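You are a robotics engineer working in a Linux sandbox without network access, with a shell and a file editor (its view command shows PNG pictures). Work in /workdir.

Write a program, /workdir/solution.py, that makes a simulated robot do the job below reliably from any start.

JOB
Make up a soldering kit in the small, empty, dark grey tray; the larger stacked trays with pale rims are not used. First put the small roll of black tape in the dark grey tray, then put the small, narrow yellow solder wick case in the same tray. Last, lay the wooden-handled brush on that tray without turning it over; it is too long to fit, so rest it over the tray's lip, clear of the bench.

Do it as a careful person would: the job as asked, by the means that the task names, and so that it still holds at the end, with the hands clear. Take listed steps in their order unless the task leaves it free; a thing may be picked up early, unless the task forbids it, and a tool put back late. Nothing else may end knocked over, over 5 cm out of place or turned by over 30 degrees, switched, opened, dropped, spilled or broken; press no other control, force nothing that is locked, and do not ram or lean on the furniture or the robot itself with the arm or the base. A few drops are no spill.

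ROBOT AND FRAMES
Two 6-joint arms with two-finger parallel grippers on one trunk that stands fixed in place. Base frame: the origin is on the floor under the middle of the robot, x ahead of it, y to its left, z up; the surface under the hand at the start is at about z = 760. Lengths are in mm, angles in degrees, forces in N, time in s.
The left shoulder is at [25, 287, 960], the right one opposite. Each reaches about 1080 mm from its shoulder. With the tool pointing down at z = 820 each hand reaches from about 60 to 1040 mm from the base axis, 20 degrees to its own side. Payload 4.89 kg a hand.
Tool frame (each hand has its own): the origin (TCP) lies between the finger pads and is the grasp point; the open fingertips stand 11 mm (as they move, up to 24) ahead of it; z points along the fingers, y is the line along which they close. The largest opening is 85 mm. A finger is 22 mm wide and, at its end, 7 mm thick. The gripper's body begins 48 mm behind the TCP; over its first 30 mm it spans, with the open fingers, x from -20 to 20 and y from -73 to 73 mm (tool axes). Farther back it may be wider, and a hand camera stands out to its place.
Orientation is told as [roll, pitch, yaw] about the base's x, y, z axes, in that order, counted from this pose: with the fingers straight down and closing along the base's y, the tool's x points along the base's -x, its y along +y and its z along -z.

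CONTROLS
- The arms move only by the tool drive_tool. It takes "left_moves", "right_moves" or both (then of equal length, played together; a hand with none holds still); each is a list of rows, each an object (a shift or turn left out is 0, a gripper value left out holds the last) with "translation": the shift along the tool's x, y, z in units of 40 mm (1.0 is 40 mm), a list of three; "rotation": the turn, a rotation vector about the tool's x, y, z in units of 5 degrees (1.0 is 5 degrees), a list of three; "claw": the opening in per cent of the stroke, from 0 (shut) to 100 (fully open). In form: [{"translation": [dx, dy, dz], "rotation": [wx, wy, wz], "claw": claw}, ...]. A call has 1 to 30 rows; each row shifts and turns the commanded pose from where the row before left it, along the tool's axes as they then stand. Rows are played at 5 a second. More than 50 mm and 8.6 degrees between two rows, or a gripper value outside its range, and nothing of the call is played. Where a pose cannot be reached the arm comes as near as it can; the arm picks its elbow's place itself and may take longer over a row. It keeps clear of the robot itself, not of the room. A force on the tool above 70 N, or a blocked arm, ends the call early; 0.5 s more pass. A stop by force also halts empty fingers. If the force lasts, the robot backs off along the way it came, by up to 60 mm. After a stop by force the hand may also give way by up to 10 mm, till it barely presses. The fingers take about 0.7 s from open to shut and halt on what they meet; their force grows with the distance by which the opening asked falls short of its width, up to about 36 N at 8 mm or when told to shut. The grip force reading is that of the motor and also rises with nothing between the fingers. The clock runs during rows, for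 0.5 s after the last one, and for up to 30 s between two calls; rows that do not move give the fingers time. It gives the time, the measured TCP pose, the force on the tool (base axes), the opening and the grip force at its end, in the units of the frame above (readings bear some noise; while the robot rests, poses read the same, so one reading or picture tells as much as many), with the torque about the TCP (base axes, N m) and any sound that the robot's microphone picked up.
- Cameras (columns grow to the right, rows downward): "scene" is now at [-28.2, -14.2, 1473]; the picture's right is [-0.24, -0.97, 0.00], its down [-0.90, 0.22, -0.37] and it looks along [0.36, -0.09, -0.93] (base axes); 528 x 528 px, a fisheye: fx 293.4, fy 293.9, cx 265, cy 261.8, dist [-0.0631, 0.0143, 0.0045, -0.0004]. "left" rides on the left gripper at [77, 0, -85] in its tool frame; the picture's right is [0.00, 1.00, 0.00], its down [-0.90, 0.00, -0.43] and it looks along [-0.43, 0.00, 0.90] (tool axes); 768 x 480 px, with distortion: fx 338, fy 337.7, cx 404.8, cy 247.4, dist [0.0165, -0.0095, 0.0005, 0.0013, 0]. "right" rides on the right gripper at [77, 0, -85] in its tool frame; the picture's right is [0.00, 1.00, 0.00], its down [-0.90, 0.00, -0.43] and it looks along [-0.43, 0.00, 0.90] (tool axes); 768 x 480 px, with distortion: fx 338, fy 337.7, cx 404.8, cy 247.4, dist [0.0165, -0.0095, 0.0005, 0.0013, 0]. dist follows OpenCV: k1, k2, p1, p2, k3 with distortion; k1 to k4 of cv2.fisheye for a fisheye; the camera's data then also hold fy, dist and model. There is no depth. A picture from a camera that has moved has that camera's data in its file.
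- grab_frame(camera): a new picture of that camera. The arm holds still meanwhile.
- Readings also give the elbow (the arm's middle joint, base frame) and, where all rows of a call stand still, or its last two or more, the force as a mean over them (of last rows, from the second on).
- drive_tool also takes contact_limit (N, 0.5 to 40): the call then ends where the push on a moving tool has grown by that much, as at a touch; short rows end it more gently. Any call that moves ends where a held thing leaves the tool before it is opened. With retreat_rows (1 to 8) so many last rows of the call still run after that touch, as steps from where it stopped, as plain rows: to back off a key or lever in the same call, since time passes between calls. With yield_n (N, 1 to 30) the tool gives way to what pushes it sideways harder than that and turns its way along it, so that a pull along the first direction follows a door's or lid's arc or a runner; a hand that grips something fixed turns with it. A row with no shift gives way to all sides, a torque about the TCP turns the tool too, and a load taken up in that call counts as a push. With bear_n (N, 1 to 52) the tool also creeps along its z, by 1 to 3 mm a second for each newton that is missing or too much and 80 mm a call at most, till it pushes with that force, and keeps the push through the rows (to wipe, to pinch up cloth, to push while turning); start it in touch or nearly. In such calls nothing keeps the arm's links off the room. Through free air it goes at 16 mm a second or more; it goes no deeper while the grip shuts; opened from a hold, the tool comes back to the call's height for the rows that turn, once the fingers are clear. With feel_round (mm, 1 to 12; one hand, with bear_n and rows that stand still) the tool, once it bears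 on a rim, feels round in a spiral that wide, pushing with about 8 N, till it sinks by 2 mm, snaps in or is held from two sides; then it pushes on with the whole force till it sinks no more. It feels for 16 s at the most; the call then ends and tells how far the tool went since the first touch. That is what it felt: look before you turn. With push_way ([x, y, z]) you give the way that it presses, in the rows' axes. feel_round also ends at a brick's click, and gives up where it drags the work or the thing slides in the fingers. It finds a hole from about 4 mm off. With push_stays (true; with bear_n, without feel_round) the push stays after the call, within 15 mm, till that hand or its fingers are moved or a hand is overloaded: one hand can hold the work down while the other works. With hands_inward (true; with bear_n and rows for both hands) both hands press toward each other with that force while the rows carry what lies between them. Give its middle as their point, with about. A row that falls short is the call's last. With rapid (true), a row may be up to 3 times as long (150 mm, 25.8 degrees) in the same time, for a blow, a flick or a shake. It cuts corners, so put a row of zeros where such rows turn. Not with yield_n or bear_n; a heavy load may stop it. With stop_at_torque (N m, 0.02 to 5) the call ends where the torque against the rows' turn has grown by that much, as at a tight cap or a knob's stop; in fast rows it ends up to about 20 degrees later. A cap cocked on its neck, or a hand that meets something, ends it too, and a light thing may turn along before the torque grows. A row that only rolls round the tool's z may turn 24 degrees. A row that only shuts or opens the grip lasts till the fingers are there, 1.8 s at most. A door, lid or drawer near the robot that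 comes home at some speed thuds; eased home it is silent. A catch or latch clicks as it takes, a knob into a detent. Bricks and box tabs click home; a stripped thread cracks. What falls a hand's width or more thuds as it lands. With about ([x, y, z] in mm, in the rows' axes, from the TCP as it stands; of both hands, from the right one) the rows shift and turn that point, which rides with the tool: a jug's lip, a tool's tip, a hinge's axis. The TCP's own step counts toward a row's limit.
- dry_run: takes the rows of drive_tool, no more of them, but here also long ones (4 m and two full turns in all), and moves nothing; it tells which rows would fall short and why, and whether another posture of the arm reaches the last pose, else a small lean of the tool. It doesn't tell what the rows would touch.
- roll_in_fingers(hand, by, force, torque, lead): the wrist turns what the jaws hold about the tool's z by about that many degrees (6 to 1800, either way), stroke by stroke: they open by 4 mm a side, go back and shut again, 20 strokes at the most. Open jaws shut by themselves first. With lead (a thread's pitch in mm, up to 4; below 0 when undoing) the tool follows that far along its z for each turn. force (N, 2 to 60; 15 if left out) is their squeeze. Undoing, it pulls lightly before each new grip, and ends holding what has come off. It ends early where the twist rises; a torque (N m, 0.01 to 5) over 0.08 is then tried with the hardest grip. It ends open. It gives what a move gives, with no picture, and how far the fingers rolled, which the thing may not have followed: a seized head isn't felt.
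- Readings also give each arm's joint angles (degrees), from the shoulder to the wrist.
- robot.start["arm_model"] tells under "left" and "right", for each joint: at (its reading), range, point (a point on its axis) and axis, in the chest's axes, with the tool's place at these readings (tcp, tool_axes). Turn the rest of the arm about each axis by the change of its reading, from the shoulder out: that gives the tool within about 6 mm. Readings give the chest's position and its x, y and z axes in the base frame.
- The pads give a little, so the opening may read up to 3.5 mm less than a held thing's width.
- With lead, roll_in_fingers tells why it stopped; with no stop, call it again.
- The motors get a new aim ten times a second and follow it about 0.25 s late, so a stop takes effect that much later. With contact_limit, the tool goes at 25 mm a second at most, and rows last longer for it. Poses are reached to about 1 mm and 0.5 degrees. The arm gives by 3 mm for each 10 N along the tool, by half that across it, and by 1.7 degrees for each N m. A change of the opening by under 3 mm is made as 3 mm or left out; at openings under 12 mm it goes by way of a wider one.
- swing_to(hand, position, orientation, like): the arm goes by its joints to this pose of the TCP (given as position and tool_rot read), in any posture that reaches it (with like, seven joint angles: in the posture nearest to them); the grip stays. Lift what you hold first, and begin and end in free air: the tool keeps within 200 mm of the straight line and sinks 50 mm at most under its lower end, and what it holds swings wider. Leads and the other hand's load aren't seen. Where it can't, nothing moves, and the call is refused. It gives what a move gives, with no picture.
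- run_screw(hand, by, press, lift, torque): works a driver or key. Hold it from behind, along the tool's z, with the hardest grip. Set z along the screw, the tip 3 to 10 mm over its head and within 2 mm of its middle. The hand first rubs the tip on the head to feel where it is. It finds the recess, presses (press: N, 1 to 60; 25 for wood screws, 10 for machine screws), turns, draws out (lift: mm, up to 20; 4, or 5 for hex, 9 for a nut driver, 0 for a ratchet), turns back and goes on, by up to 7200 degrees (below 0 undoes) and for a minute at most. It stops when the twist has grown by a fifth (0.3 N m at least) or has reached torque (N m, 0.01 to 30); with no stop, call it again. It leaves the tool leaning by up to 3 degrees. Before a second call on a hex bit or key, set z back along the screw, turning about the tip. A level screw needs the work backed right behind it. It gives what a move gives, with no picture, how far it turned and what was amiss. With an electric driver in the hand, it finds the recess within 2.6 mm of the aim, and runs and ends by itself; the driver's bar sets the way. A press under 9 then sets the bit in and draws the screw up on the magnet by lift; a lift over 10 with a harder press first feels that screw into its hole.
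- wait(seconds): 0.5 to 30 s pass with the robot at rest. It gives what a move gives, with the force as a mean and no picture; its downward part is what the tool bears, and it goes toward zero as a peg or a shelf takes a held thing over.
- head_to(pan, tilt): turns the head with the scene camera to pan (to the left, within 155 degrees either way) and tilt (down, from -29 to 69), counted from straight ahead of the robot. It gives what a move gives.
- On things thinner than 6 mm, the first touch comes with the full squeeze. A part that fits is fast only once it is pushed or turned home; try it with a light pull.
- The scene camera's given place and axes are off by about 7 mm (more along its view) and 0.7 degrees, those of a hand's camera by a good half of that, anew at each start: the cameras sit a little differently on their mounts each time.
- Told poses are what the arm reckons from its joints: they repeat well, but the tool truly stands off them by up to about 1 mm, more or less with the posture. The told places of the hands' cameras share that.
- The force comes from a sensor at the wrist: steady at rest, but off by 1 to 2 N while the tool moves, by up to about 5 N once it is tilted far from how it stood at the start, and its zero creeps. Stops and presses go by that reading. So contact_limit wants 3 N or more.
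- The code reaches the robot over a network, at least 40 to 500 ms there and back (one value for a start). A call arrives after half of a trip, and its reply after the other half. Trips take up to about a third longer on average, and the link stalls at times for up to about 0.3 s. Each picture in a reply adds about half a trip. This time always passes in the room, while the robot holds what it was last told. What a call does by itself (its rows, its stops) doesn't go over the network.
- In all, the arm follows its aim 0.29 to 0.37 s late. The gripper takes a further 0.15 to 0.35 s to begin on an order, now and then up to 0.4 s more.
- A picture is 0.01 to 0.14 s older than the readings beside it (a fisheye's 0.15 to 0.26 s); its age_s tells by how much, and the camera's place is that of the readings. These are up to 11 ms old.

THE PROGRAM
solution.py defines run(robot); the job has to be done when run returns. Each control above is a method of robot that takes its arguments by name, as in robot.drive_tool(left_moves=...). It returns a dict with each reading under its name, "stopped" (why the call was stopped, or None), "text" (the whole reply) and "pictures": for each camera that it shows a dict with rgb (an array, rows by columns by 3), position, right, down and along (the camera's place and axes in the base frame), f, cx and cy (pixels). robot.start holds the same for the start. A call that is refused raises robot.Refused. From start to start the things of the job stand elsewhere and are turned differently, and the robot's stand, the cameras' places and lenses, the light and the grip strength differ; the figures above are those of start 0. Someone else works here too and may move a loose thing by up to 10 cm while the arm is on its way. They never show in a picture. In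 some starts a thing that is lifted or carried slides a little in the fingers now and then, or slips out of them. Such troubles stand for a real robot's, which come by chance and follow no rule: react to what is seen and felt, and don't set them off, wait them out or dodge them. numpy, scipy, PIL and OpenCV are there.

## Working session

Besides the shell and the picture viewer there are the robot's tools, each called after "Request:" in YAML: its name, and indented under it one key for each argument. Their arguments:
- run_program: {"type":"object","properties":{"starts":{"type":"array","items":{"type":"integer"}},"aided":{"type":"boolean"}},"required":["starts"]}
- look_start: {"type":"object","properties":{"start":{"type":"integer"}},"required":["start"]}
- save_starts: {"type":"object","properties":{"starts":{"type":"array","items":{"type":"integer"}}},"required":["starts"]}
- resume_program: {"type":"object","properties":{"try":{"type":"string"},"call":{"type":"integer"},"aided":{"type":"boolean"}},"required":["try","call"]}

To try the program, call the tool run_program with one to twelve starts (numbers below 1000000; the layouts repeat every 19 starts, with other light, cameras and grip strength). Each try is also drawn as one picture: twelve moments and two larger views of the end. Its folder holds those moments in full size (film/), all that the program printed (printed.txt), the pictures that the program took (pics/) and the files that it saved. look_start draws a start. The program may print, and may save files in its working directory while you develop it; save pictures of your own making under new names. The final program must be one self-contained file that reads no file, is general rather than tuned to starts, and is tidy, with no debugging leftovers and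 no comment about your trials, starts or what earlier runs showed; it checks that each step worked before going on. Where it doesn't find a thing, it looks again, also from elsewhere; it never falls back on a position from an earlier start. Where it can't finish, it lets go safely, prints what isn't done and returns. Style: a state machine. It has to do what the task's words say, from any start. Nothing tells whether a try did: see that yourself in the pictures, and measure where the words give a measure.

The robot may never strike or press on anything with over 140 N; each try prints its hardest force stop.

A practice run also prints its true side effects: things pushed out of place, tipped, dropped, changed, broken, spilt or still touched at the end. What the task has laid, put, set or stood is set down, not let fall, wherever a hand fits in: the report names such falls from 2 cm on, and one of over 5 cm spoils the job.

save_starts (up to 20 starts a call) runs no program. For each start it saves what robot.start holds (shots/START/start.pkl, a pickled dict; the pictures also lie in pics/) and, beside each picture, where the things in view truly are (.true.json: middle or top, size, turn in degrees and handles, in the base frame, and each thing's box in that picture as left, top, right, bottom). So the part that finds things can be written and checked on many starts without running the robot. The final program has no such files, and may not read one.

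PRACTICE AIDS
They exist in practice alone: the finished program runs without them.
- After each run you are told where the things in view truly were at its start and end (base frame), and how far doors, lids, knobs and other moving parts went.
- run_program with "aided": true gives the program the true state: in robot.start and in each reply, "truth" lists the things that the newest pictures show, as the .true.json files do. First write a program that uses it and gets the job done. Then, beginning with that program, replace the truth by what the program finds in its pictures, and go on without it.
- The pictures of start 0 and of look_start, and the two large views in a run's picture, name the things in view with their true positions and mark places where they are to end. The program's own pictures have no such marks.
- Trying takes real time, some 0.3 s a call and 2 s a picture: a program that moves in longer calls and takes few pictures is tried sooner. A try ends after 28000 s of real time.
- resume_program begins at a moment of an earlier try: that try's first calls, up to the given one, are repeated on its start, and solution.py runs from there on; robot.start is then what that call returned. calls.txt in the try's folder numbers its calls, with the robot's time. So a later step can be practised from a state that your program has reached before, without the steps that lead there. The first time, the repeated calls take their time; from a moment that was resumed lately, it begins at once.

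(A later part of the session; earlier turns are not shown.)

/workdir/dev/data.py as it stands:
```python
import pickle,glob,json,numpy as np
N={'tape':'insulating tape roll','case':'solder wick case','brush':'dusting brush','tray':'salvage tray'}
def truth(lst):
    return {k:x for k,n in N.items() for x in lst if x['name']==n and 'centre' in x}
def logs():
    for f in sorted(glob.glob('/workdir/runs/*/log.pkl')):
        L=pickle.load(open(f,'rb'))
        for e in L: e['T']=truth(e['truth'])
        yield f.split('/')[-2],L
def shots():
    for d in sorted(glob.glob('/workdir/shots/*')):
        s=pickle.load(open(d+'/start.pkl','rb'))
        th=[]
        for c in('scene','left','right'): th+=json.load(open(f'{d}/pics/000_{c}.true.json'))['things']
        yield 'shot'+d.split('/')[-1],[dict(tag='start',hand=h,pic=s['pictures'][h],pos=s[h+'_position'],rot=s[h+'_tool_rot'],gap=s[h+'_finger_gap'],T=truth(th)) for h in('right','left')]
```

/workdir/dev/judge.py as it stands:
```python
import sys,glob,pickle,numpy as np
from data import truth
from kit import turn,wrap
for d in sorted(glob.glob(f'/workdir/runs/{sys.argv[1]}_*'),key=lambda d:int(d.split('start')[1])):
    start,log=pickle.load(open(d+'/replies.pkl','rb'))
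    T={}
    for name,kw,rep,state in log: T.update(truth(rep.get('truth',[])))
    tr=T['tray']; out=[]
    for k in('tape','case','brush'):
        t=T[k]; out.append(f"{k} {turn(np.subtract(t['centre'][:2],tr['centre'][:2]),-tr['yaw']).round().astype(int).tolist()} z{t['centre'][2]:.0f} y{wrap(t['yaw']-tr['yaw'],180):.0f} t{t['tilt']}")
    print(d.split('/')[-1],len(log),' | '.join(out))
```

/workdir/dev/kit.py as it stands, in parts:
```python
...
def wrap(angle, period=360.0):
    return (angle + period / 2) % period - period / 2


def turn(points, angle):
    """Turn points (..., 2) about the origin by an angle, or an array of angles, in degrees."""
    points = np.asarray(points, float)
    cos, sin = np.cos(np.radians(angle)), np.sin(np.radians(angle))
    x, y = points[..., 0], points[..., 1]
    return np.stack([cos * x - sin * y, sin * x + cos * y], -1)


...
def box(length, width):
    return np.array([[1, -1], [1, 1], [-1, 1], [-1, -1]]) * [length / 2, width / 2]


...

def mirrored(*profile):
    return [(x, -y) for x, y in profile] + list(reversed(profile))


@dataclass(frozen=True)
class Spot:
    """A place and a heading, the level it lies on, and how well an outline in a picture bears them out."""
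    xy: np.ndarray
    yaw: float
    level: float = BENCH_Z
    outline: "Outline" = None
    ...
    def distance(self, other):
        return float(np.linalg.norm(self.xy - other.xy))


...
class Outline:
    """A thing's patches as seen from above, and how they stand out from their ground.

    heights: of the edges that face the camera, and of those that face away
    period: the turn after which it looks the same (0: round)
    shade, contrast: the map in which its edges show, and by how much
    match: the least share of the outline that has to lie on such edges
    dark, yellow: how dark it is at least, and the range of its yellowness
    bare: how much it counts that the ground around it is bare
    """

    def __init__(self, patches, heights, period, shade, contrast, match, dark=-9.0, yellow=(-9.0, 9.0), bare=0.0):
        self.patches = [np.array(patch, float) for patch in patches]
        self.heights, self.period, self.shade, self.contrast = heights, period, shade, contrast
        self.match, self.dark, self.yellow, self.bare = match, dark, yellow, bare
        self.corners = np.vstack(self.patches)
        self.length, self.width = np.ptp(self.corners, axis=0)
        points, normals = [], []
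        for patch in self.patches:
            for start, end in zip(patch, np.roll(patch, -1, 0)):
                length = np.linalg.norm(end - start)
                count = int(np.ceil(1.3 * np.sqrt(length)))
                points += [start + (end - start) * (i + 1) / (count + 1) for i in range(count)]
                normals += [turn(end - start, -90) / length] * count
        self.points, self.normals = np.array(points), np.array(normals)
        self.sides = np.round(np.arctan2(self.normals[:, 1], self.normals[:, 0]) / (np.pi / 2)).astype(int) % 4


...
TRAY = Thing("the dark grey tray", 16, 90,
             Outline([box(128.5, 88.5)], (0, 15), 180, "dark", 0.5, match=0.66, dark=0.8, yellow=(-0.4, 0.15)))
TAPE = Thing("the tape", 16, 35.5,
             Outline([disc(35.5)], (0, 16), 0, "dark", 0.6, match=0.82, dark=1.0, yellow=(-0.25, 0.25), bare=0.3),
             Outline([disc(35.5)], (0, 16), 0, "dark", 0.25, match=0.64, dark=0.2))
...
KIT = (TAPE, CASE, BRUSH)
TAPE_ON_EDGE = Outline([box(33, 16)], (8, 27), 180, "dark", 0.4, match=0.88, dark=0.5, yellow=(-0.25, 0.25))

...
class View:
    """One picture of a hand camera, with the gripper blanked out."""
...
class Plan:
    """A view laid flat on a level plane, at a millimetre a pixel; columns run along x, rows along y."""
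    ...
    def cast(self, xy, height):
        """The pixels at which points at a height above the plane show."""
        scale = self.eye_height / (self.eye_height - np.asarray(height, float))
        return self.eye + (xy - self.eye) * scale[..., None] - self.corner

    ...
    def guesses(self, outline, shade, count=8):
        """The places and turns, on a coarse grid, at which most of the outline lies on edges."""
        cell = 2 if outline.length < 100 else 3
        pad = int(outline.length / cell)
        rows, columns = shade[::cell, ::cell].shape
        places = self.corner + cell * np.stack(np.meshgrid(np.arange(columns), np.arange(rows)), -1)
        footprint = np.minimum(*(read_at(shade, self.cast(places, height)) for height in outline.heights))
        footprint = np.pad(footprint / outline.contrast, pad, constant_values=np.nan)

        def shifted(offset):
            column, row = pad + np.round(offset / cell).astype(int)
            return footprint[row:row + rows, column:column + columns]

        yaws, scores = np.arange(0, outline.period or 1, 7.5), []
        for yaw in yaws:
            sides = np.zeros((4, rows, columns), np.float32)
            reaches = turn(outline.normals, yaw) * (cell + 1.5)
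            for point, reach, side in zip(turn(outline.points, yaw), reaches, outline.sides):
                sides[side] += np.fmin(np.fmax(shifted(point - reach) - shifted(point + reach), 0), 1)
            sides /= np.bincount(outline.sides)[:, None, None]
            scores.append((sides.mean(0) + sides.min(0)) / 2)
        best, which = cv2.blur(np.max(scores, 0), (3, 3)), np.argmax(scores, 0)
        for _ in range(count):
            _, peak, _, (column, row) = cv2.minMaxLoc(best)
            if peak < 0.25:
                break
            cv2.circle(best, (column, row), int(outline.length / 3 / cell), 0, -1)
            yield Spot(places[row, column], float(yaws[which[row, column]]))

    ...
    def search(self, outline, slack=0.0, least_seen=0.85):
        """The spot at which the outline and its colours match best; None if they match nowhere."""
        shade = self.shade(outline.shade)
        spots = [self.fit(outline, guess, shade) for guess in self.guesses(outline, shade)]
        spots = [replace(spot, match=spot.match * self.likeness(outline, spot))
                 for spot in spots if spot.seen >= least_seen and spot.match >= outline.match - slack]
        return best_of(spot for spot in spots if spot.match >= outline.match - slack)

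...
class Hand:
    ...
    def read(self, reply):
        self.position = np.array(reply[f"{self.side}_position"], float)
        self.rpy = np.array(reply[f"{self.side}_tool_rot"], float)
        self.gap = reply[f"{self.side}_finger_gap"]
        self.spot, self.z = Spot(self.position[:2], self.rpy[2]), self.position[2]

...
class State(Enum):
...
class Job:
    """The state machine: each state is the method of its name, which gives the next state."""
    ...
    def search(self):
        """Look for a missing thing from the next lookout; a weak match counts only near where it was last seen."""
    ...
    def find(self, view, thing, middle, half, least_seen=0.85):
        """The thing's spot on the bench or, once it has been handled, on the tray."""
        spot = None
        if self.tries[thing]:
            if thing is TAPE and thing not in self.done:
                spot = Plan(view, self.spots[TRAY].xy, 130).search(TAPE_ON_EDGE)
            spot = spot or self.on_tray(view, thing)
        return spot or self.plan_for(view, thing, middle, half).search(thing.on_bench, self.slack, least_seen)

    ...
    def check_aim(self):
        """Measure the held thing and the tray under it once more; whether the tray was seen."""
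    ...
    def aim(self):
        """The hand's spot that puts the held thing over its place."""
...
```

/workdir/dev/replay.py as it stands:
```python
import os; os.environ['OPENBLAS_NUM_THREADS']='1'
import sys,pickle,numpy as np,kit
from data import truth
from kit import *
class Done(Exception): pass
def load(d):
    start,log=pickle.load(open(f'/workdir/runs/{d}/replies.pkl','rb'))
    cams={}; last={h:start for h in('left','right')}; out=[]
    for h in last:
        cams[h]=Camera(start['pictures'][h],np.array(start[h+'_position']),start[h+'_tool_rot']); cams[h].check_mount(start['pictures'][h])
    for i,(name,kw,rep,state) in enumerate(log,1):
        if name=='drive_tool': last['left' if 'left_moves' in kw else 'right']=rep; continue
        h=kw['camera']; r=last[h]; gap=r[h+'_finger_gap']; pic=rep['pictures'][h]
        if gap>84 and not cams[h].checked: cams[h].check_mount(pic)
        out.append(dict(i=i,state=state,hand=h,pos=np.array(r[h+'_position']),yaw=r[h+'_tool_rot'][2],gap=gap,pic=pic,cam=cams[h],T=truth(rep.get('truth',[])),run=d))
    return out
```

Request:
run_program:
  starts: [88,50,89]
  aided: true

```text
start 88: the program ran to its end; ended at 258 s after 118 calls; force stops 0; side effects: none; picture: runs/011_start88/film.png
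truly, at the start (base frame, mm): insulating tape roll middle [507.0, -356.0, 768.0], turned -140.0 degrees; salvage tray top [585.0, -127.0, 764.0], turned 168.0 degrees; solder wick case middle [495.0, -268.0, 764.0], turned 88.0 degrees; dusting brush middle [506.0, 164.0, 766.0], turned 38.0 degrees; salvage tray middle [585.0, -127.0, 768.0], turned 168.0 degrees; mini computer middle [560.0, -632.0, 779.0], turned 90.0 degrees; flux carton middle [726.0, 185.0, 782.0], turned 82.0 degrees; video cord middle [450.0, -717.0, 850.0]; foam-lined tray middle [780.0, -498.0, 766.0], turned 97.0 degrees; foam-lined tray middle [803.0, -496.0, 778.0], turned 94.0 degrees; glue carton middle [735.0, 293.0, 781.0], turned 85.0 degrees; monitor middle [535.0, -840.0, 974.0], turned 90.0 degrees; rosin lid middle [713.0, -122.0, 803.0], turned 90.0 degrees; gel pen middle [857.0, 201.0, 815.0], turned 84.0 degrees; ballpoint pen middle [869.0, 207.0, 827.0], turned 89.0 degrees; rosin pot middle [713.0, -122.0, 779.0], turned 90.0 degrees
truly, at the end (base frame, mm): insulating tape roll middle [556.0, -141.0, 772.0], turned 146.0 degrees; salvage tray top [584.0, -129.0, 764.0], turned 168.0 degrees; solder wick case middle [560.0, -116.0, 768.0], turned 1.0 degrees; dusting brush middle [588.0, -108.0, 781.0], turned -12.0 degrees; salvage tray middle [584.0, -129.0, 768.0], turned 168.0 degrees; video cord middle [450.0, -717.0, 850.0]
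truly, parts that move: multimeter dial turns from 0 (shut) to 180 (open) degrees: 0 at the start, 0 to 0 on the way, 0 at the end
DROP over the place the tape
the tape slipped out of the fingers; looking again
the tape is not seen where it was; looking again
the solder wick case is not seen where it was; looking again
DROP over the place the solder wick case
the solder wick case slipped out of the fingers; looking again
DROP the solder wick case [ 35. -45.] -85
the solder wick case slipped out of the fingers; looking again
the solder wick case was not reached: the hand met something; looking again
DROP over the place the brush
the brush slipped out of the fingers; looking again
the tape: in place
the solder wick case: in place
the brush: in place

start 50: the program ran to its end; ended at 327 s after 160 calls; force stops 0; side effects: none; picture: runs/011_start50/film.png
truly, at the start (base frame, mm): insulating tape roll middle [507.0, -356.0, 768.0], turned -140.0 degrees; salvage tray top [585.0, -127.0, 764.0], turned 168.0 degrees; solder wick case middle [495.0, -268.0, 764.0], turned 88.0 degrees; dusting brush middle [506.0, 164.0, 766.0], turned 38.0 degrees; salvage tray middle [585.0, -127.0, 768.0], turned 168.0 degrees; flux carton middle [726.0, 185.0, 782.0], turned 82.0 degrees; rosin lid middle [713.0, -122.0, 803.0], turned 90.0 degrees; rosin pot middle [713.0, -122.0, 779.0], turned 90.0 degrees; gel pen middle [857.0, 201.0, 815.0], turned 84.0 degrees; coin buzzer middle [728.0, -137.0, 762.0], turned 90.0 degrees; ballpoint pen middle [869.0, 207.0, 827.0], turned 89.0 degrees; glue carton middle [735.0, 293.0, 781.0], turned 85.0 degrees; pen cup middle [851.0, 214.0, 790.0], turned 90.0 degrees; mini computer middle [560.0,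 -632.0, 779.0], turned 90.0 degrees; marker cap middle [995.0, 5.0, 879.0], turned 90.0 degrees; red test lead middle [884.0, 316.0, 821.0]
truly, at the end (base frame, mm): insulating tape roll middle [558.0, -137.0, 772.0], turned 131.0 degrees; salvage tray top [583.0, -127.0, 764.0], turned 168.0 degrees; solder wick case middle [556.0, -113.0, 768.0], turned 178.0 degrees; dusting brush middle [587.0, -103.0, 781.0], turned -12.0 degrees; salvage tray middle [583.0, -127.0, 768.0], turned 168.0 degrees; video cord middle [450.0, -717.0, 850.0]; monitor middle [535.0, -840.0, 974.0], turned 90.0 degrees; mini computer middle [560.0, -632.0, 779.0], turned 90.0 degrees
truly, parts that move: multimeter dial turns from 0 (shut) to 180 (open) degrees: 0 at the start, 0 to 0 on the way, 0 at the end
DROP over the place the tape
the tape slipped out of the fingers; looking again
the tape was not between the fingers; looking again
DROP over the place the solder wick case
the solder wick case slipped out of the fingers; looking again
DROP the solder wick case [ 20. -41.] -12
the solder wick case slipped out of the fingers; looking again
the solder wick case was not reached: the hand met something; looking again
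DROP over the place the brush
the brush slipped out of the fingers; looking again
the tape: in place
the solder wick case: in place
the brush: in place

start 89: the program ran to its end; ended at 359 s after 149 calls; force stops 0; side effects: none; picture: runs/011_start89/film.png
truly, at the start (base frame, mm): insulating tape roll middle [445.0, -289.0, 768.0], turned 54.0 degrees; salvage tray top [474.0, -8.0, 764.0], turned -39.0 degrees; solder wick case middle [467.0, -420.0, 764.0], turned -5.0 degrees; dusting brush middle [409.0, 251.0, 766.0], turned -68.0 degrees; salvage tray middle [474.0, -8.0, 768.0], turned -39.0 degrees; flux carton middle [676.0, 185.0, 782.0], turned 82.0 degrees; rosin lid middle [663.0, -122.0, 803.0], turned 90.0 degrees; gel pen middle [807.0, 201.0, 815.0], turned 84.0 degrees; ballpoint pen middle [819.0, 207.0, 827.0], turned 89.0 degrees; rosin pot middle [663.0, -122.0, 779.0], turned 90.0 degrees; pen cup middle [801.0, 214.0, 790.0], turned 90.0 degrees; glue carton middle [685.0, 293.0, 781.0], turned 85.0 degrees; coin buzzer middle [678.0, -137.0, 762.0], turned 90.0 degrees; marker cap middle [945.0, 5.0, 879.0], turned 90.0 degrees; steel pick middle [934.0, -7.0, 820.0], turned 88.0 degrees; pocket screwdriver middle [962.0, 59.0, 841.0], turned 90.0 degrees
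truly, at the end (base frame, mm): insulating tape roll middle [444.0, -6.0, 772.0], turned 118.0 degrees; salvage tray top [476.0, -6.0, 764.0], turned -39.0 degrees; solder wick case middle [488.0, -37.0, 768.0], turned -39.0 degrees; dusting brush middle [485.0, 11.0, 781.0], turned 142.0 degrees; salvage tray middle [476.0, -6.0, 768.0], turned -39.0 degrees; video cord middle [400.0, -717.0, 850.0]; mini computer middle [510.0, -632.0, 779.0], turned 90.0 degrees; monitor middle [485.0, -840.0, 974.0], turned 90.0 degrees
truly, parts that move: multimeter dial turns from 0 (shut) to 180 (open) degrees: 0 at the start, 0 to 0 on the way, 0 at the end
DROP over the place the tape
the tape slipped out of the fingers; looking again
DROP over the place the solder wick case
the solder wick case slipped out of the fingers; looking again
DROP the solder wick case [ 31. -55.] -40
the solder wick case slipped out of the fingers; looking again
DROP the solder wick case [ 25. -45.] 85
the solder wick case slipped out of the fingers; looking again
DROP over the place the brush
the brush slipped out of the fingers; looking again
the tape: in place
the solder wick case: in place
the brush: in place
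```

```bash
cd /workdir/dev && python judge.py 011; python tr.py 011_start50 14 56 | cut -c1-230; echo; python tr.py 011_start88 14 50 | cut -c1-230
```

```text
011_start50 160 tape [22, 15] z772 y-37 t0 | case [29, -8] z768 y10 t0 | brush [1, -24] z781 y0 t1
011_start88 118 tape [25, 18] z772 y-22 t0 | case [26, -8] z768 y13 t0 | brush [0, -21] z781 y0 t1
011_start89 149 tape [-25, -20] z772 y-23 t0 | case [29, -17] z768 y0 t0 | brush [-4, 19] z781 y1 t1
16 reach -> GRIP tape r [ 506 -354 783] -34 gap 54 ([506, -354], 0, 760, 1.0, 1.0) || 
18 grip -> CARRY tape r [ 506 -354 819] -34 gap 34 ([506, -354], 0, 760, 1.0, 1.0) ('held', 0.0) || 
22 carry -> LOCATE tape r [ 555 -140 940. ] -102 gap 54 ([555, -139], -102, 760, 0.0, 0.0) || 
24 locate -> REACH tape r [ 554 -139 939] -14 gap 84 ([576, -132], 0, 764, 0.76, 1.0) || tape [577, -132, 781] y127 t90 L[7, 7]
31 reach -> GRIP tape r [ 579. -133 787] -88 gap 54 ([578, -133], 0, 764, 0.64, 1.0) || 
34 grip -> INSPECT dark r [ 579 -133 939] -88 gap 54 ([583, -125], 168, 760, 1.0, 1.0) || 
36 inspect -> LOCATE tape r [ 582 -125 940. ] -11 gap 85 ([578, -133], 0, 764, 0.64, 1.0) || tape [578, -135, 781] y91 t90 L[3, 9] ; tray [583, -127, 768] y168 t0 L[0, 0]
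38 locate -> SEARCH tape r [ 578 -133 940] -13 gap 85 ([578, -133], 0, 764, 0.64, 1.0) || 
40 search -> LOCATE tape r [ 599 -79 1019] -0.1 gap 85 ([577, -134], 92, 760, 1.0, 1.0) || 
42 locate -> SEARCH tape r [ 577. -133 939] -12 gap 85 ([577, -134], 92, 760, 1.0, 1.0) || 
48 search -> LOCATE tape r [ 380 -149 1019] -0.3 gap 85 ([584, -135], 0, 764, 1.0, 1.0) || 
50 locate -> SEARCH tape r [ 584 -134 939] -13 gap 85 ([584, -135], 0, 764, 1.0, 1.0) || 
52 search -> LOCATE tape r [ 449 -300 1099] 0.1 gap 85 ([578, -131], 0, 764, 0.77, 1.0) || 
54 locate -> SEARCH tape r [ 577 -131 940] -12 gap 85 ([578, -131], 0, 764, 0.77, 1.0) || 
56 search -> LOCATE tape r [ 398 -419 1019] -0.4 gap 85 ([582, -128], 0, 764, 0.82, 1.0) || 

16 reach -> GRIP tape r [ 507 -355. 783] -34 gap 54 ([506, -354], 0, 760, 1.0, 1.0) || 
18 grip -> CARRY tape r [ 507 -354 819] -34 gap 34 ([506, -354], 0, 760, 1.0, 1.0) ('held', -0.7) || 
22 carry -> LOCATE tape r [ 554. -140 940] -101 gap 54 ([554, -139], -101, 760, 0.0, 0.0) || 
24 locate -> REACH tape r [ 554 -139 939. ] -14 gap 84 ([554, -137], 0, 764, 0.99, 1.0) || tape [557, -138, 772] y147 t0 L[25, 17]
29 reach -> INSPECT dark r [ 554. -137. 940] -89 gap 45 ([582, -125], 169, 760, 1.0, 1.0) || 
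31 inspect -> LOCATE solde r [ 583. -125 940. ] -12 gap 84 ([492, -268], 89, 760, 1.0, 1.0) || 
33 locate -> REACH solde r [ 492 -268 940] -91 gap 84 ([494, -266], 88, 760, 1.0, 1.0) || 
38 reach -> LOCATE solde r [ 494 -266. 940] -91 gap 29 ([494, -266], 88, 760, 1.0, 1.0) || case [553, -338, 764] y89 t0 L[-13, 213]
42 locate -> REACH solde r [ 552 -335 939] -91 gap 85 ([553, -336], 89, 760, 1.0, 1.0) || 
49 reach -> GRIP solde r [ 553 -336 785] -90 gap 29 ([553, -336], 90, 760, 1.0, 1.0) || 
```

```bash
cd /workdir/dev && python - <<'E'
s=open('kit.py').read()
def rep(a,b,n=1):
    global s
    assert s.count(a)==n,(a,s.count(a))
    s=s.replace(a,b)
rep('''    heights: of the edges that face the camera, and of those that face away
''','''    heights: of the edges that face the camera and of those that face away, or a function that gives them by point
''')
rep('''        self.heights, self.period, self.shade, self.contrast = heights, period, shade, contrast
''','''        self.period, self.shade, self.contrast = period, shade, contrast
''')
rep('''        self.points, self.normals = np.array(points), np.array(normals)
''','''        self.points, self.normals = np.array(points), np.array(normals)
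        self.heights = heights(self.points) if callable(heights) else heights
''')
rep('''def mirrored(*profile):
    return [(x, -y) for x, y in profile] + list(reversed(profile))
''','''def mirrored(*profile):
    return [(x, -y) for x, y in profile] + list(reversed(profile))


def wheel_heights(points):
    """The heights of an upright wheel's lower and upper rim over the points of its outline."""
    radius = points[:, 0].max()
    rise = np.sqrt(np.clip(radius ** 2 - points[:, 0] ** 2, 0, None))
    return radius - rise, radius + rise
''')
rep('''Outline([box(33, 16)], (8, 27), 180,''','''Outline([box(35, 16)], wheel_heights, 180,''')
rep('''self.cast(places, height)) for height in outline.heights))''','''self.cast(places, np.mean(height))) for height in outline.heights))''')
rep('''Plan(view, self.spots[TRAY].xy, 130).search(TAPE_ON_EDGE)''','''Plan(view, self.spots[TAPE].xy, 150).search(TAPE_ON_EDGE)''')
open('kit.py','w').write(s)
E
cat > ev7.py <<'E'
from replay import *
import glob,copy
o=copy.copy(TAPE_ON_EDGE); o.match=0.5
pos=[];neg=[]
for d in sys.argv[1:]:
    K={}; n=0
    for p in load(d):
        K.update(p['T'])
        if 'tape' not in K or abs(p['pos'][2]-940)>5 or p['gap']<84: continue
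        t=K['tape']; c=np.array(t['centre'][:2])
        if np.linalg.norm(c-p['pos'][:2])>70: continue
        n+=1
        if n>9: break
        s=Plan(View(p['cam'],p['pic'],p['gap']),c,150).search(o)
        row=(round(float(s.match),2) if s else 0,d,p['i'],t['tilt'],s and round(float(np.linalg.norm(s.xy-c))),s and round(wrap(s.yaw-t['yaw'],180)))
        (pos if t['tilt']==90 else neg).append(row)
print('on edge',len(pos)); [print(r) for r in sorted(pos)[:8]]
print('others',len(neg)); [print(r) for r in sorted(neg)[::-1][:8]]
E
python ev7.py 011_start50 006_start50 006_start53 006_start55 006_start42 007_start50 007_start55 $(cd ../runs; ls -d 008_* 009_start7[0-5])
```

```text
on edge 20
(0.97, '006_start50', 67, 90, 2, -1)
(0.99, '006_start53', 42, 90, 2, -1)
(1.0, '006_start50', 23, 90, 0, 0)
(1.0, '006_start50', 33, 90, 1, -1)
(1.0, '006_start50', 37, 90, 0, 0)
(1.0, '006_start50', 44, 90, 2, -1)
(1.0, '006_start50', 49, 90, 1, -1)
(1.0, '006_start50', 54, 90, 2, -1)
others 99
(0.83, '007_start55', 86, 30, 5, 46)
(0.81, '007_start55', 88, 30, 6, 28)
(0.79, '009_start71', 9, 0, 7, 27)
(0.79, '008_start58', 9, 0, 7, 48)
(0.79, '007_start55', 96, 30, 6, 21)
(0.79, '006_start53', 30, 32, 5, 68)
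(0.79, '006_start53', 23, 32, 5, 68)
(0.76, '008_start59', 29, 0, 7, 88)
```

```bash
cd /workdir/dev && sed -i 's/wheel_heights, 180, "dark", 0.4, match=0.88/wheel_heights, 180, "dark", 0.4, match=0.9/' kit.py && awk 'length>120{print FILENAME": "FNR}' kit.py; wc -l kit.py; sed -n '/^class Job/,/# Planning/p' kit.py
```

```text
935 kit.py
class Job:
    """The state machine: each state is the method of its name, which gives the next state."""

    def __init__(self, robot):
        self.robot = robot
        self.hands = {side: Hand(robot, side) for side in ("left", "right")}
        self.hand = self.hands["right"]
        self.thing = TRAY                 # what is being looked for or handled
        self.spots = {}                   # where each thing was last seen
        self.cluttered = np.ones(2 * np.flip(WORK_AREA[1]) + 1, bool)    # wherever no bare bench has been seen
        self.done = {}                    # the things that are in place, with their spots in the tray's frame
        self.laid = {}                    # likewise, things that were set down by touch but not yet seen there
        self.tries = Counter()
        self.lookouts = []                # still to be tried in this search
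        self.slack = 0.0                  # by how much a match may fall short in this search
        self.grasp = self.opening = None  # the hand's spot and gap for taking the thing
        self.balked = []                  # grasps at which the fingers met something
        self.in_hand = None               # the held thing in the hand's frame, its level counted from the TCP
        self.approaches = 0               # to the tray, with the thing that is held
        self.trouble = None

    def run(self):
        state = State.SURVEY
        while state is not State.END:
            try:
                state = getattr(self, state.name.lower())()
            except (Blocked, self.robot.Refused) as error:
                state = State.END if state is State.FINISH else self.give_up(f"a move failed: {error}")
        for thing in KIT:
            print(f"{thing.name}: {'in place' if thing in self.done else 'NOT DONE'}")
        if self.trouble:
            print(f"stopped early: {self.trouble}")

    # States

    def survey(self):
        """Look over the bench with both hands."""
        views = []
        for side, (*xy, z) in (("left", LOOKOUTS[1]), ("right", LOOKOUTS[0])):
            self.hands[side].move(Spot(np.array(xy, float), 0.0), z, FULL_GAP)
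            views.append(self.hands[side].look())
        plans = [Plan(view, *WORK_AREA) for view in views]
        for thing in (TRAY, *KIT):
            self.spots[thing] = best_of(plan.search(thing.on_bench) for plan in plans)
        for view in views:
            self.map_clutter(view)
        self.use("right")
        return self.turn_to(TRAY)

    def search(self):
        """Look for a missing thing from the next lookout; a weak match counts only near where it was last seen."""
        if not self.lookouts:
            return self.give_up(f"{self.thing.name} was not found")
        (*xy, z), self.slack = self.lookouts.pop(0)
        if abs(xy[1]) > 160:
            self.use("left" if xy[1] > 0 else "right")
        self.hand.move(Spot(np.array(xy, float), 0.0), z, FULL_GAP)
        spot = self.spots[self.thing]
        area = (spot.xy, 170) if spot and self.slack else WORK_AREA
        if not self.sight(self.hand.look(), *area):
            return State.SEARCH
        return State.INSPECT if self.thing is TRAY else State.LOCATE

    def inspect(self):
        """Look into the tray, and go on with the first thing that isn't in its place."""
        for twist in (0, 45, -45):
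            view = self.hover(twist)
            if view is None:
                return State.SEARCH
            self.check_contents(view)
            self.map_clutter(view)
            if not self.laid:
                break
        self.done.update(self.laid)
        self.laid.clear()
        missing = [thing for thing in KIT if thing not in self.done]
        return self.turn_to(missing[0]) if missing else State.FINISH

    def locate(self):
        """Pin the thing down from close above, and choose a grasp with room for the fingers."""
        if self.tries[self.thing] >= MOST_TRIES:
            return self.give_up(f"{self.thing.name} could not be put in its place")
        self.use(self.side_for(self.spots[self.thing]))
        view = self.hover()
        if view is None:
            return State.SEARCH
        self.tries[self.thing] += 1
        if self.spots[self.thing].outline is TAPE_ON_EDGE:
            return State.TIP_OVER
        self.map_clutter(view)
        self.grasp, self.opening = self.choose_grasp(view)
        return State.REACH

    def tip_over(self):
        """The tape stands on its edge: ease it over with the shut fingers, away from the tray's wall."""
        hand, spot = self.hand, self.spots[TAPE]
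        way = max((1, -1), key=lambda way: self.room_to_wall(spot, spot.to_base([0, 40 * way])))
        yaw, z = handy_yaw(spot.xy, spot.yaw + 90), BENCH_Z + 29 + tip_reach(0)
        before, after = (Spot(spot.to_base([0, way * across]), yaw) for across in (-27, -2))
        hand.move(before, HOVER_Z, 0)
        if hand.feel_to(before, z):
            hand.feel_to(after, z, gently=True)
        hand.rise(HOVER_Z)
        return self.turn_to(TRAY)

    def reach(self):
        """Bring the open fingers down round the thing, with a last look on the way."""
        hand, thing, spot = self.hand, self.thing, self.spots[self.thing]
        highest = spot.level + tip_reach(thing.width) + thing.height / 2 + 0.3
        z = min(spot.level, TRAY_FLOOR_Z + 4) + tip_reach(thing.width) + 1.3
        hand.move(self.grasp, HOVER_Z, self.opening)
        if hand.feel_to(self.grasp, highest + 23):
            seen = self.plan_for(hand.look(), thing, spot.xy, 110, spot.level).follow(spot.outline, spot)
            if seen and seen.distance(spot) < 7:
                self.spots[thing], self.grasp = seen, replace(self.grasp, xy=self.grasp.xy + seen.xy - spot.xy)
            elif self.tries[thing] <= 2:
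                return self.start_over("is not seen where it was")
            if hand.feel_to(self.grasp, highest + 15) and hand.feel_to(self.grasp, highest + 2):
                hand.feel_to(self.grasp, z, gently=True)
        if hand.z > highest:
            self.balked.append(self.grasp)
            return self.start_over("was not reached: the hand met something")
        return State.GRIP

    def grip(self):
        """Shut the fingers on the thing and lift it."""
        hand, thing, spot = self.hand, self.thing, self.spots[self.thing]
        if not hand.shut_on(thing):
            return self.start_over("was not between the fingers")
        along = hand.spot.to_local(spot.xy)[0]
        facing = 0.0 if abs(wrap(spot.yaw - hand.spot.yaw)) < 90 else 180.0
        self.in_hand, self.approaches = Spot(np.array([along, 0.0]), facing, spot.level - hand.z), 0
        hand.rise(LOW_CARRY_Z - self.in_hand.level)
        return State.CARRY if hand.load else self.slipped()

    def carry(self):
        """Bring the thing over its place, and follow the tray if it stands elsewhere by now."""
        self.approaches += 1
        self.carry_to(self.aim())
        if not self.hand.load:
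            return self.slipped()
        if not self.check_aim() or self.approaches > 6:
            return State.PUT_BACK
        return State.SET_DOWN if self.aim().distance(self.hand.spot) < 10 else State.CARRY

    def set_down(self):
        """Lower the thing till it rests, and let go only if that is over its place."""
        hand, thing, aim = self.hand, self.thing, self.aim()
        z = thing.rest_z - self.in_hand.level
        hand.move(aim, hand.z)
        touched = hand.load and hand.touch_down(aim, z)
        if not hand.load:
            return self.slipped()
        on_target = touched and self.check_aim() and self.aim().distance(hand.spot) < 3 + 3 * self.approaches
        at_height = -5 < hand.z - z < 8.5
        if not (on_target and (at_height or self.approaches > 2)):
            return State.CARRY
        if at_height:
            self.laid[thing] = self.slot(thing)
        self.spots[thing] = replace(self.held_spot(), level=thing.rest_z)
        self.let_go()
        return self.turn_to(TRAY)

    def put_back(self):
        """Set the held thing down where it was taken."""
        self.carry_to(self.grasp)
        if not self.hand.load:
            return State.FINISH if self.trouble else self.slipped()
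        self.hand.touch_down(self.grasp, self.spots[self.thing].level - self.in_hand.level)
        self.let_go()
        return State.FINISH if self.trouble else self.turn_to(TRAY)

    def finish(self):
        """Take the hands clear."""
        if self.hand.load:
            self.hand.touch_down(self.hand.spot, BENCH_Z - self.in_hand.level)
            self.let_go()
        for hand in self.hands.values():
            hand.park()
        return State.END

    # Transitions

    def turn_to(self, thing):
        """Begin with a thing at the spot where it was last seen, with a fresh list of lookouts to fall back on."""
        self.thing, self.slack, spot = thing, 0.0, self.spots[thing]
        nearest = sorted(LOOKOUTS, key=lambda lookout: np.linalg.norm(lookout[:2] - spot.xy)) if spot else LOOKOUTS
        self.lookouts = [(lookout, slack) for slack in (0.0, 0.15) for lookout in nearest]
        if spot is None:
            return State.SEARCH
        return State.INSPECT if thing is TRAY else State.LOCATE

    def start_over(self, what):
        """Draw the empty hand back and look again; a thing that lies on the tray may be in its place already."""
        print(f"{self.thing.name} {what}; looking again")
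        if self.hand.gap < self.opening - 3:
            self.hand.open_to(self.opening)
        self.hand.rise(HOVER_Z)
        return self.turn_to(self.thing if self.spots[self.thing].level == BENCH_Z else TRAY)

    def slipped(self):
        self.spots[self.thing] = replace(self.held_spot(), level=BENCH_Z)
        return self.start_over("slipped out of the fingers")

    def give_up(self, why):
        first, self.trouble = self.trouble is None, why
        return State.PUT_BACK if first and self.hand.load else State.FINISH

    # Looking

    def use(self, side):
        self.hand = self.hands[side]
        self.hands["left" if side == "right" else "right"].park()

    def side_for(self, spot):
        """The hand at work, unless the thing or the tray lies too far on the other side."""
        ys = np.array([spot.xy[1], self.spots[TRAY].xy[1]])
        if np.all(ys < 150 if self.hand.side == "right" else ys > -150):
            return self.hand.side
        return "left" if ys.sum() > 0 else "right"

    def hover(self, twist=0.0):
        """A view from close above the thing, whose spot it corrects; None if it isn't to be seen there."""
        for _ in range(3):
            spot = self.spots[self.thing]
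            yaw = bearing(spot.xy) + twist if twist or self.thing in (TRAY, TAPE) else handy_yaw(spot.xy, spot.yaw)
            self.hand.move(Spot(spot.xy, yaw), HOVER_Z, FULL_GAP)
            view = self.hand.look()
            if not self.sight(view, spot.xy, 190, least_seen=0.5):
                return None
            if self.spots[self.thing].distance(spot) < 30:
                return view
        return None

    def sight(self, view, middle, half, least_seen=0.85):
        """Look for the thing at hand, and note its spot; whether it was found."""
        thing = self.thing
        spot = self.find(view, thing, middle, half, least_seen)
        if spot:
            self.note(thing, spot)
        return spot is not None

    def find(self, view, thing, middle, half, least_seen=0.85):
        """The thing's spot on the bench or, once it has been handled, on the tray."""
        spot = None
        if self.tries[thing]:
            if thing is TAPE and thing not in self.done:
                spot = Plan(view, self.spots[TAPE].xy, 150).search(TAPE_ON_EDGE)
            spot = spot or self.on_tray(view, thing)
        return spot or self.plan_for(view, thing, middle, half).search(thing.on_bench, self.slack, least_seen)

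    def plan_for(self, view, thing, middle, half, level=BENCH_Z):
        """A plan in which the tray doesn't run into a small thing that lies beside it."""
        plan = Plan(view, middle, half, level)
        if thing in (TAPE, CASE) and level == BENCH_Z:
            plan.hide(TRAY, self.spots[TRAY], 3)
        return plan

    def note(self, thing, spot):
        before = self.spots[thing]
        if thing is TRAY and before:
            spot = replace(spot, yaw=before.yaw + wrap(spot.yaw - before.yaw, 180))
        self.spots[thing] = spot

    def on_tray(self, view, thing):
        """The thing's spot if it lies in or on the tray."""
        tray = self.spots[TRAY]
        if thing is BRUSH:
            spot = Plan(view, tray.xy, 160, thing.rest_z).search(thing.on_tray, self.slack)
            return spot if spot and np.all(np.abs(tray.to_local(spot.xy)) < TRAY_INSIDE / 2 + 3) else None
        inside = tray.to_base(box(*(TRAY_INSIDE - 2)))
        return Plan(view, tray.xy, 90, thing.rest_z, inside).search(thing.on_tray, self.slack, least_seen=0.55)

    def check_contents(self, view):
        """Note which of the things handled so far are seen in their places, or clearly seen to be out of them."""
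        tray = self.spots[TRAY]
        for thing in filter(self.tries.get, KIT):
            spot = self.find(view, thing, tray.xy, 190)
            if spot is None or (thing in self.done and spot.match < 0.9):
                continue
            self.laid.pop(thing, None)
            self.spots[thing] = spot
            local = Spot(tray.to_local(spot.xy), spot.yaw - tray.yaw, spot.level)
            if self.in_place(thing, local):
                self.done[thing] = local
            else:
                self.done.pop(thing, None)

    def check_aim(self):
        """Measure the held thing and the tray under it once more; whether the tray was seen."""
        view, thing, held, tray = self.hand.look(), self.thing, self.held_spot(), self.spots[TRAY]
        if thing is not CASE:             # the pads hide most of the case
            span = int(thing.on_tray.length // 20) * 8
            guesses = [replace(held, xy=held.to_base([along, 0])) for along in range(-span, span + 1, 8)]
            seen = Plan(view, held.xy, 150, held.level).follow(thing.on_tray, *guesses)
            if seen and abs(self.hand.spot.to_local(seen.xy)[1]) < 4:
                self.in_hand = replace(self.in_hand, xy=self.hand.spot.to_local(seen.xy) * [1, 0])
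        plan = Plan(view, tray.xy, 190)
        plan.hide(thing, self.held_spot(), 4)
        seen = plan.follow(TRAY.on_bench, tray) or plan.search(TRAY.on_bench, least_seen=0.4)
        if seen:
            self.note(TRAY, seen)
        return seen is not None

    def map_clutter(self, view):
        """Note where the view shows anything but the bare bench and the low things of the job."""
        plan = Plan(view, *WORK_AREA)
        shown = ~plan.hidden
        for thing, spot in self.spots.items():
            if spot:
                plan.hide(thing, spot, 10)
        self.cluttered[shown] = ((plan.room() < 1) | (plan.shade("dark") > 0.7))[shown]

    # Planning
```

```bash
cd /workdir/dev && python - <<'E'
s=open('kit.py').read()
a='''        on_target = touched and self.check_aim() and self.aim().distance(hand.spot) < 3 + 3 * self.approaches
        at_height = -5 < hand.z - z < 8.5
        if not (on_target and (at_height or self.approaches > 2)):
            return State.CARRY
'''
b='''        tray_seen = self.check_aim()
        on_target = self.aim().distance(hand.spot) < 3 + 3 * self.approaches
        at_height = -5 < hand.z - z < 8.5
        if not (touched and on_target and (tray_seen and at_height or self.approaches > 2)):
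            return State.CARRY
'''
assert a in s
open('kit.py','w').write(s.replace(a,b))
E
cat > shift.py <<'E'


# ---- development only: misplace the remembered tray after each first grip, as if it had been moved
_plain_grip = Job.grip
def _shifting_grip(self):
    state = _plain_grip(self)
    done = self.__dict__.setdefault('_shifted', set())
    if self.thing not in done and self.hand.load:
        done.add(self.thing)
        rng = self.__dict__.setdefault('_rng', np.random.default_rng(int(abs(self.robot.start['left_position'][0]) * 10)))
        tray = self.spots[TRAY]
        off = turn([rng.uniform(50, 100), 0], rng.uniform(0, 360))
        self.spots[TRAY] = replace(tray, xy=tray.xy + off, yaw=tray.yaw + rng.uniform(-20, 20))
        print('SHIFT', off.round())
    return state
Job.grip = _shifting_grip
E
cat kit.py tail.py shift.py > ../solution.py; python -c "import kit"
```

```text
(no output)
```

Request:
run_program:
  starts: [90,91,96]
  aided: true

```text
start 90: the program ran to its end; ended at 271 s after 136 calls; force stops 0; side effects: none; picture: runs/012_start90/film.png
truly, at the start (base frame, mm): insulating tape roll middle [576.0, -33.0, 768.0], turned -90.0 degrees; salvage tray top [400.0, -18.0, 764.0], turned -59.0 degrees; solder wick case middle [491.0, -347.0, 764.0], turned -31.0 degrees; dusting brush middle [510.0, 238.0, 766.0], turned -132.0 degrees; salvage tray middle [400.0, -18.0, 768.0], turned -59.0 degrees; flux carton middle [626.0, 185.0, 782.0], turned 82.0 degrees; glue carton middle [635.0, 293.0, 781.0], turned 85.0 degrees; foam-lined tray middle [703.0, -496.0, 778.0], turned 94.0 degrees; foam-lined tray middle [680.0, -498.0, 766.0], turned 97.0 degrees; gel pen middle [757.0, 201.0, 815.0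], turned 84.0 degrees; ballpoint pen middle [769.0, 207.0, 827.0], turned 89.0 degrees; pen cup middle [751.0, 214.0, 790.0], turned 90.0 degrees; rosin lid middle [613.0, -122.0, 803.0], turned 90.0 degrees; coin buzzer middle [628.0, -137.0, 762.0], turned 90.0 degrees; gasket box middle [885.0, -304.0, 773.0], turned 107.0 degrees; rosin pot middle [613.0, -122.0, 779.0], turned 90.0 degrees
truly, at the end (base frame, mm): insulating tape roll middle [371.0, -6.0, 772.0], turned -55.0 degrees; salvage tray top [400.0, -18.0, 764.0], turned -59.0 degrees; solder wick case middle [400.0, -52.0, 768.0], turned -59.0 degrees; dusting brush middle [414.0, -6.0, 781.0], turned 121.0 degrees; salvage tray middle [400.0, -18.0, 768.0], turned -59.0 degrees; video cord middle [350.0, -717.0, 850.0]; mini computer middle [460.0, -632.0, 779.0], turned 90.0 degrees; monitor middle [435.0, -840.0, 974.0], turned 90.0 degrees; multimeter dial middle [665.0, 475.0, 926.0], turned to 0.0 degrees (shut 0.0, open 180.0); multimeter middle [661.0, 476.0, 908.0], turned 89.0 degrees
truly, parts that move: parts box lid turns from 0 (shut) to 175 (open) degrees: -0 at the start, -0 to -0 on the way, -0 at the end; multimeter dial turns from 0 (shut) to 180 (open) degrees: 0 at the start, 0 to 0 on the way, 0 at the end
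SHIFT [25. 83.]
SHIFT [-66.  61.]
SHIFT [ 74. -60.]
the brush slipped out of the fingers; looking again
the tape: in place
the solder wick case: in place
the brush: in place

start 91: the program ran to its end; ended at 297 s after 144 calls; force stops 0; side effects: none; picture: runs/012_start91/film.png
truly, at the start (base frame, mm): insulating tape roll middle [446.0, -308.0, 768.0], turned -69.0 degrees; salvage tray top [525.0, -10.0, 764.0], turned 160.0 degrees; solder wick case middle [517.0, -183.0, 764.0], turned -55.0 degrees; dusting brush middle [554.0, 416.0, 766.0], turned -174.0 degrees; salvage tray middle [525.0, -10.0, 768.0], turned 160.0 degrees; flux carton middle [726.0, 235.0, 782.0], turned 82.0 degrees; glue carton middle [735.0, 343.0, 781.0], turned 85.0 degrees; mini computer middle [560.0, -582.0, 779.0], turned 90.0 degrees; foam-lined tray middle [780.0, -448.0, 766.0], turned 97.0 degrees; foam-lined tray middle [803.0, -446.0, 778.0], turned 94.0 degrees; rosin lid middle [713.0, -72.0, 803.0], turned 90.0 degrees; rosin pot middle [713.0, -72.0, 779.0], turned 90.0 degrees; multimeter middle [761.0, 526.0, 908.0], turned 89.0 degrees; coin buzzer middle [728.0, -87.0, 762.0], turned 90.0 degrees; gel pen middle [857.0, 251.0, 815.0], turned 84.0 degrees; ballpoint pen middle [869.0, 257.0, 827.0], turned 89.0 degrees
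truly, at the end (base frame, mm): insulating tape roll middle [497.0, -19.0, 772.0], turned 5.0 degrees; salvage tray top [525.0, -10.0, 764.0], turned 160.0 degrees; solder wick case middle [546.0, -34.0, 768.0], turned -20.0 degrees; dusting brush middle [529.0, 9.0, 781.0], turned 161.0 degrees; salvage tray middle [525.0, -10.0, 768.0], turned 160.0 degrees; video cord middle [450.0, -667.0, 850.0]; monitor middle [535.0, -790.0, 974.0], turned 90.0 degrees; mini computer middle [560.0, -582.0, 779.0], turned 90.0 degrees
SHIFT [-67.  14.]
SHIFT [-33.  82.]
SHIFT [-61. -13.]
the tape: in place
the solder wick case: in place
the brush: in place

start 96: the program ran to its end; ended at 338 s after 145 calls; force stops 0; side effects: none; picture: runs/012_start96/film.png
truly, at the start (base frame, mm): insulating tape roll middle [417.0, -286.0, 768.0], turned -167.0 degrees; salvage tray top [395.0, -18.0, 764.0], turned -6.0 degrees; solder wick case middle [374.0, -162.0, 764.0], turned 111.0 degrees; dusting brush middle [461.0, 190.0, 766.0], turned -152.0 degrees; salvage tray middle [395.0, -18.0, 768.0], turned -6.0 degrees; flux carton middle [626.0, 235.0, 782.0], turned 82.0 degrees; rosin lid middle [613.0, -72.0, 803.0], turned 90.0 degrees; foam-lined tray middle [680.0, -448.0, 766.0], turned 97.0 degrees; gel pen middle [757.0, 251.0, 815.0], turned 84.0 degrees; foam-lined tray middle [703.0, -446.0, 778.0], turned 94.0 degrees; ballpoint pen middle [769.0, 257.0, 827.0], turned 89.0 degrees; glue carton middle [635.0, 343.0, 781.0], turned 85.0 degrees; rosin pot middle [613.0, -72.0, 779.0], turned 90.0 degrees; pen cup middle [751.0, 264.0, 790.0], turned 90.0 degrees; mini computer middle [460.0, -582.0, 779.0], turned 90.0 degrees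; coin buzzer middle [628.0, -87.0, 762.0], turned 90.0 degrees
truly, at the end (base frame, mm): insulating tape roll middle [369.0, -34.0, 772.0], turned 122.0 degrees; salvage tray top [395.0, -18.0, 764.0], turned -6.0 degrees; solder wick case middle [423.0, -36.0, 768.0], turned 174.0 degrees; dusting brush middle [393.0, 2.0, 781.0], turned 175.0 degrees; salvage tray middle [395.0, -18.0, 768.0], turned -6.0 degrees; video cord middle [350.0, -667.0, 850.0]; monitor middle [435.0, -790.0, 974.0], turned 90.0 degrees; mini computer middle [460.0, -582.0, 779.0], turned 90.0 degrees; multimeter dial middle [665.0, 526.0, 926.0], turned to 0.0 degrees (shut 0.0, open 180.0); multimeter middle [661.0, 526.0, 908.0], turned 89.0 degrees
truly, parts that move: multimeter dial turns from 0 (shut) to 180 (open) degrees: 0 at the start, 0 to 0 on the way, 0 at the end
SHIFT [ 50. -69.]
SHIFT [ 75. -38.]
SHIFT [-82. -39.]
the tape: in place
the solder wick case: in place
the brush: in place
```

```bash
cd /workdir/dev && python judge.py 012; for s in 90 91 96; do echo == $s; python tr.py 012_start$s 15 140 | grep -E "^[0-9]+ (carry|put_back|set_down)" | cut -c1-190; done
```

```text
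012_start90 136 tape [-25, -19] z772 y4 t0 | case [29, -18] z768 y0 t0 | brush [-3, 18] z781 y0 t1
012_start91 144 tape [23, 18] z772 y25 t0 | case [-28, 15] z768 y0 t0 | brush [3, -19] z781 y1 t1
012_start96 145 tape [-24, -19] z772 y-52 t0 | case [30, -15] z768 y0 t0 | brush [-4, 20] z781 y1 t1
== 90
20 carry -> CARRY tape r [395 79 820] 24 gap 36 ([574, -32], 0, 760, 1.0, 1.0) ('held', 0.1) || tape [397, 80, 804] y-62 t0 L[-86, 48]
22 carry -> SET_DOWN tape r [371 -6.5 820] 31 gap 36 ([574, -32], 0, 760, 1.0, 1.0) ('held', 0.1) || tape [373, -6, 804] y-55 t0 L[-24, -17]
29 set_down -> INSPECT dark r [369 -6.6 940] 31 gap 44 ([399, -18], 121, 760, 1.0, 0.48) || STOP z788 F[0, 0, 1] ; tape [371, -6, 772] y-55 t0 L[-25, -19]
44 carry -> PUT_BACK solde r [334 10 821] -58 gap 10 ([489, -346], 150, 760, 1.0, 1.0) ('held', -0.0) || case [336, 9, 800] y-59 t0 L[-56, -41]
50 put_back -> INSPECT dark r [ 489 -346 940] -30 gap 18 ([333, 42], 121, 760, 1.0, 1.0) || STOP z789 F[0, 0, 1]
67 carry -> SET_DOWN solde r [400 -51 822] -59 gap 10 ([489, -347], 150, 760, 1.0, 1.0) ('held', -0.1) || case [402, -52, 801] y-59 t0 L[30, -16]
74 set_down -> INSPECT dark r [398 -51. 939] -59 gap 17 ([398, -18], 120, 760, 1.0, 0.66) || STOP z790 F[0, 0, 0] ; case [400, -52, 768] y-59 t0 L[29, -18]
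90 carry -> PUT_BACK brush l [488 -67 820] -50 gap 17 ([508, 237], 228, 760, 0.95, 1.0) ('held', 2.7) || brush [489, -69, 802] y130 t1 L[90, 50]
96 put_back -> INSPECT dark l [508 236 940] 48 gap 26 ([472, -78], 130, 760, 1.0, 1.0) || STOP z787 F[0, 1, 1]
126 carry -> SET_DOWN brush l [414 -8.5 821] -58 gap 17 ([510, 226], 234, 760, 0.95, 1.0) ('held', -0.9) || brush [415, -9, 801] y121 t1 L[0, 17]
133 set_down -> INSPECT dark l [413 -4.9 939] -58 gap 26 ([397, -14], 122, 760, 1.0, 0.39) || STOP z804 F[0, 1, 1] ; brush [415, -6, 783] y121 t1 L[-3, 19]
== 91
20 carry -> PUT_BACK tape r [427 -8.4 819] 76 gap 35 ([444, -307], 0, 760, 1.0, 1.0) ('held', 0.4) || tape [428, -8, 803] y12 t0 L[92, 31]
26 put_back -> INSPECT dark r [ 444 -308. 940] -4.4 gap 43 ([455, 3.9], 167, 760, 1.0, 1.0) || STOP z784 F[1, 0, 1]
43 carry -> SET_DOWN tape r [493 -19 820] 70 gap 35 ([444, -307], 0, 760, 1.0, 1.0) ('held', 1.0) || tape [494, -18, 805] y6 t1 L[26, 18]
50 set_down -> INSPECT dark r [496 -19 939] 69 gap 43 ([525, -9.8], 160, 760, 1.0, 0.5) || STOP z788 F[0, 0, 1] ; tape [497, -19, 772] y5 t1 L[23, 18]
65 carry -> PUT_BACK solde r [503 43 821] -35 gap 10 ([515, -181], 125, 760, 1.0, 1.0) ('held', 0.9) || case [506, 42, 800] y-36 t1 L[36, -42]
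71 put_back -> INSPECT dark r [ 515 -181 940. ] -55 gap 17 ([490, 72], 144, 760, 1.0, 1.0) || STOP z785 F[0, 0, 1]
88 carry -> SET_DOWN solde r [543 -33 820] -20 gap 10 ([516, -182], 125, 760, 1.0, 1.0) ('held', 0.4) || case [546, -34, 800] y-20 t0 L[-28, 15]
95 set_down -> INSPECT dark r [543 -33 940] -20 gap 17 ([525, -9.8], 159, 760, 1.0, 0.41) || STOP z789 F[1, 0, 2] ; case [546, -34, 768] y-20 t0 L[-28, 15]
111 carry -> PUT_BACK brush l [465. -3.4 821] -9.7 gap 17 ([556, 415], 186, 760, 0.99, 1.0) ('held', 1.2) || brush [464, -3, 803] y170 t1 L[60, 14]
117 put_back -> INSPECT dark l [555 415 940] 5.9 gap 25 ([462, -22], 170, 760, 1.0, 1.0) || STOP z785 F[-2, 0, 0]
134 carry -> SET_DOWN brush l [528 7.7 820] -19 gap 17 ([556, 415], 186, 760, 0.98, 1.0) ('held', 0.0) || brush [527, 9, 801] y160 t1 L[5, -19]
== 96
20 carry -> PUT_BACK tape r [413 -95 820] -107 gap 34 ([416, -285], 0, 760, 1.0, 1.0) ('held', 1.2) || tape [413, -97, 804] y111 t0 L[26, -77]
26 put_back -> INSPECT dark r [ 416 -284 940] -34 gap 42 ([443, -85], 162, 760, 0.97, 1.0) || STOP z784 F[0, 0, 0]
43 carry -> SET_DOWN tape r [366 -32 820] -96 gap 34 ([418, -285], 0, 760, 1.0, 1.0) ('held', 1.1) || tape [366, -35, 805] y122 t0 L[-27, -20]
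50 set_down -> INSPECT dark r [368 -32 939] -95 gap 42 ([396, -17], 175, 760, 1.0, 0.62) || STOP z788 F[0, 0, 1] ; tape [369, -34, 772] y122 t1 L[-24, -19]
65 carry -> PUT_BACK solde r [495. -74 822. ] -7.7 gap 10 ([373, -160], 111, 760, 1.0, 1.0) ('held', -0.1) || case [497, -74, 801] y172 t0 L[107, -45]
71 put_back -> INSPECT dark r [ 373. -159 940] -69 gap 18 ([468, -54], 173, 760, 1.0, 1.0) || STOP z786 F[0, 0, 1]
88 carry -> SET_DOWN solde r [420 -36 821] -6.1 gap 10 ([374, -159], 110, 760, 1.0, 1.0) ('held', -0.5) || case [422, -36, 801] y174 t1 L[29, -15]
95 set_down -> INSPECT dark r [421 -35 940] -5.7 gap 18 ([394, -17], 174, 760, 1.0, 0.64) || STOP z788 F[0, 0, 1] ; case [423, -36, 768] y174 t0 L[30, -15]
112 carry -> PUT_BACK brush l [316 -36 848] -14 gap 17 ([462, 190], 208, 760, 1.0, 1.0) ('held', 0.6) || brush [315, -36, 827] y165 t1 L[-78, -26]
118 put_back -> INSPECT dark l [462 190 940. ] 27 gap 26 ([312, -55], 165, 760, 1.0, 1.0) || STOP z791 F[0, 0, 0]
135 carry -> SET_DOWN brush l [396 1.4 819] -5.5 gap 17 ([462, 191], 208, 760, 1.0, 1.0) ('held', 1.5) || brush [395, 2, 801] y175 t0 L[-2, 20]
```

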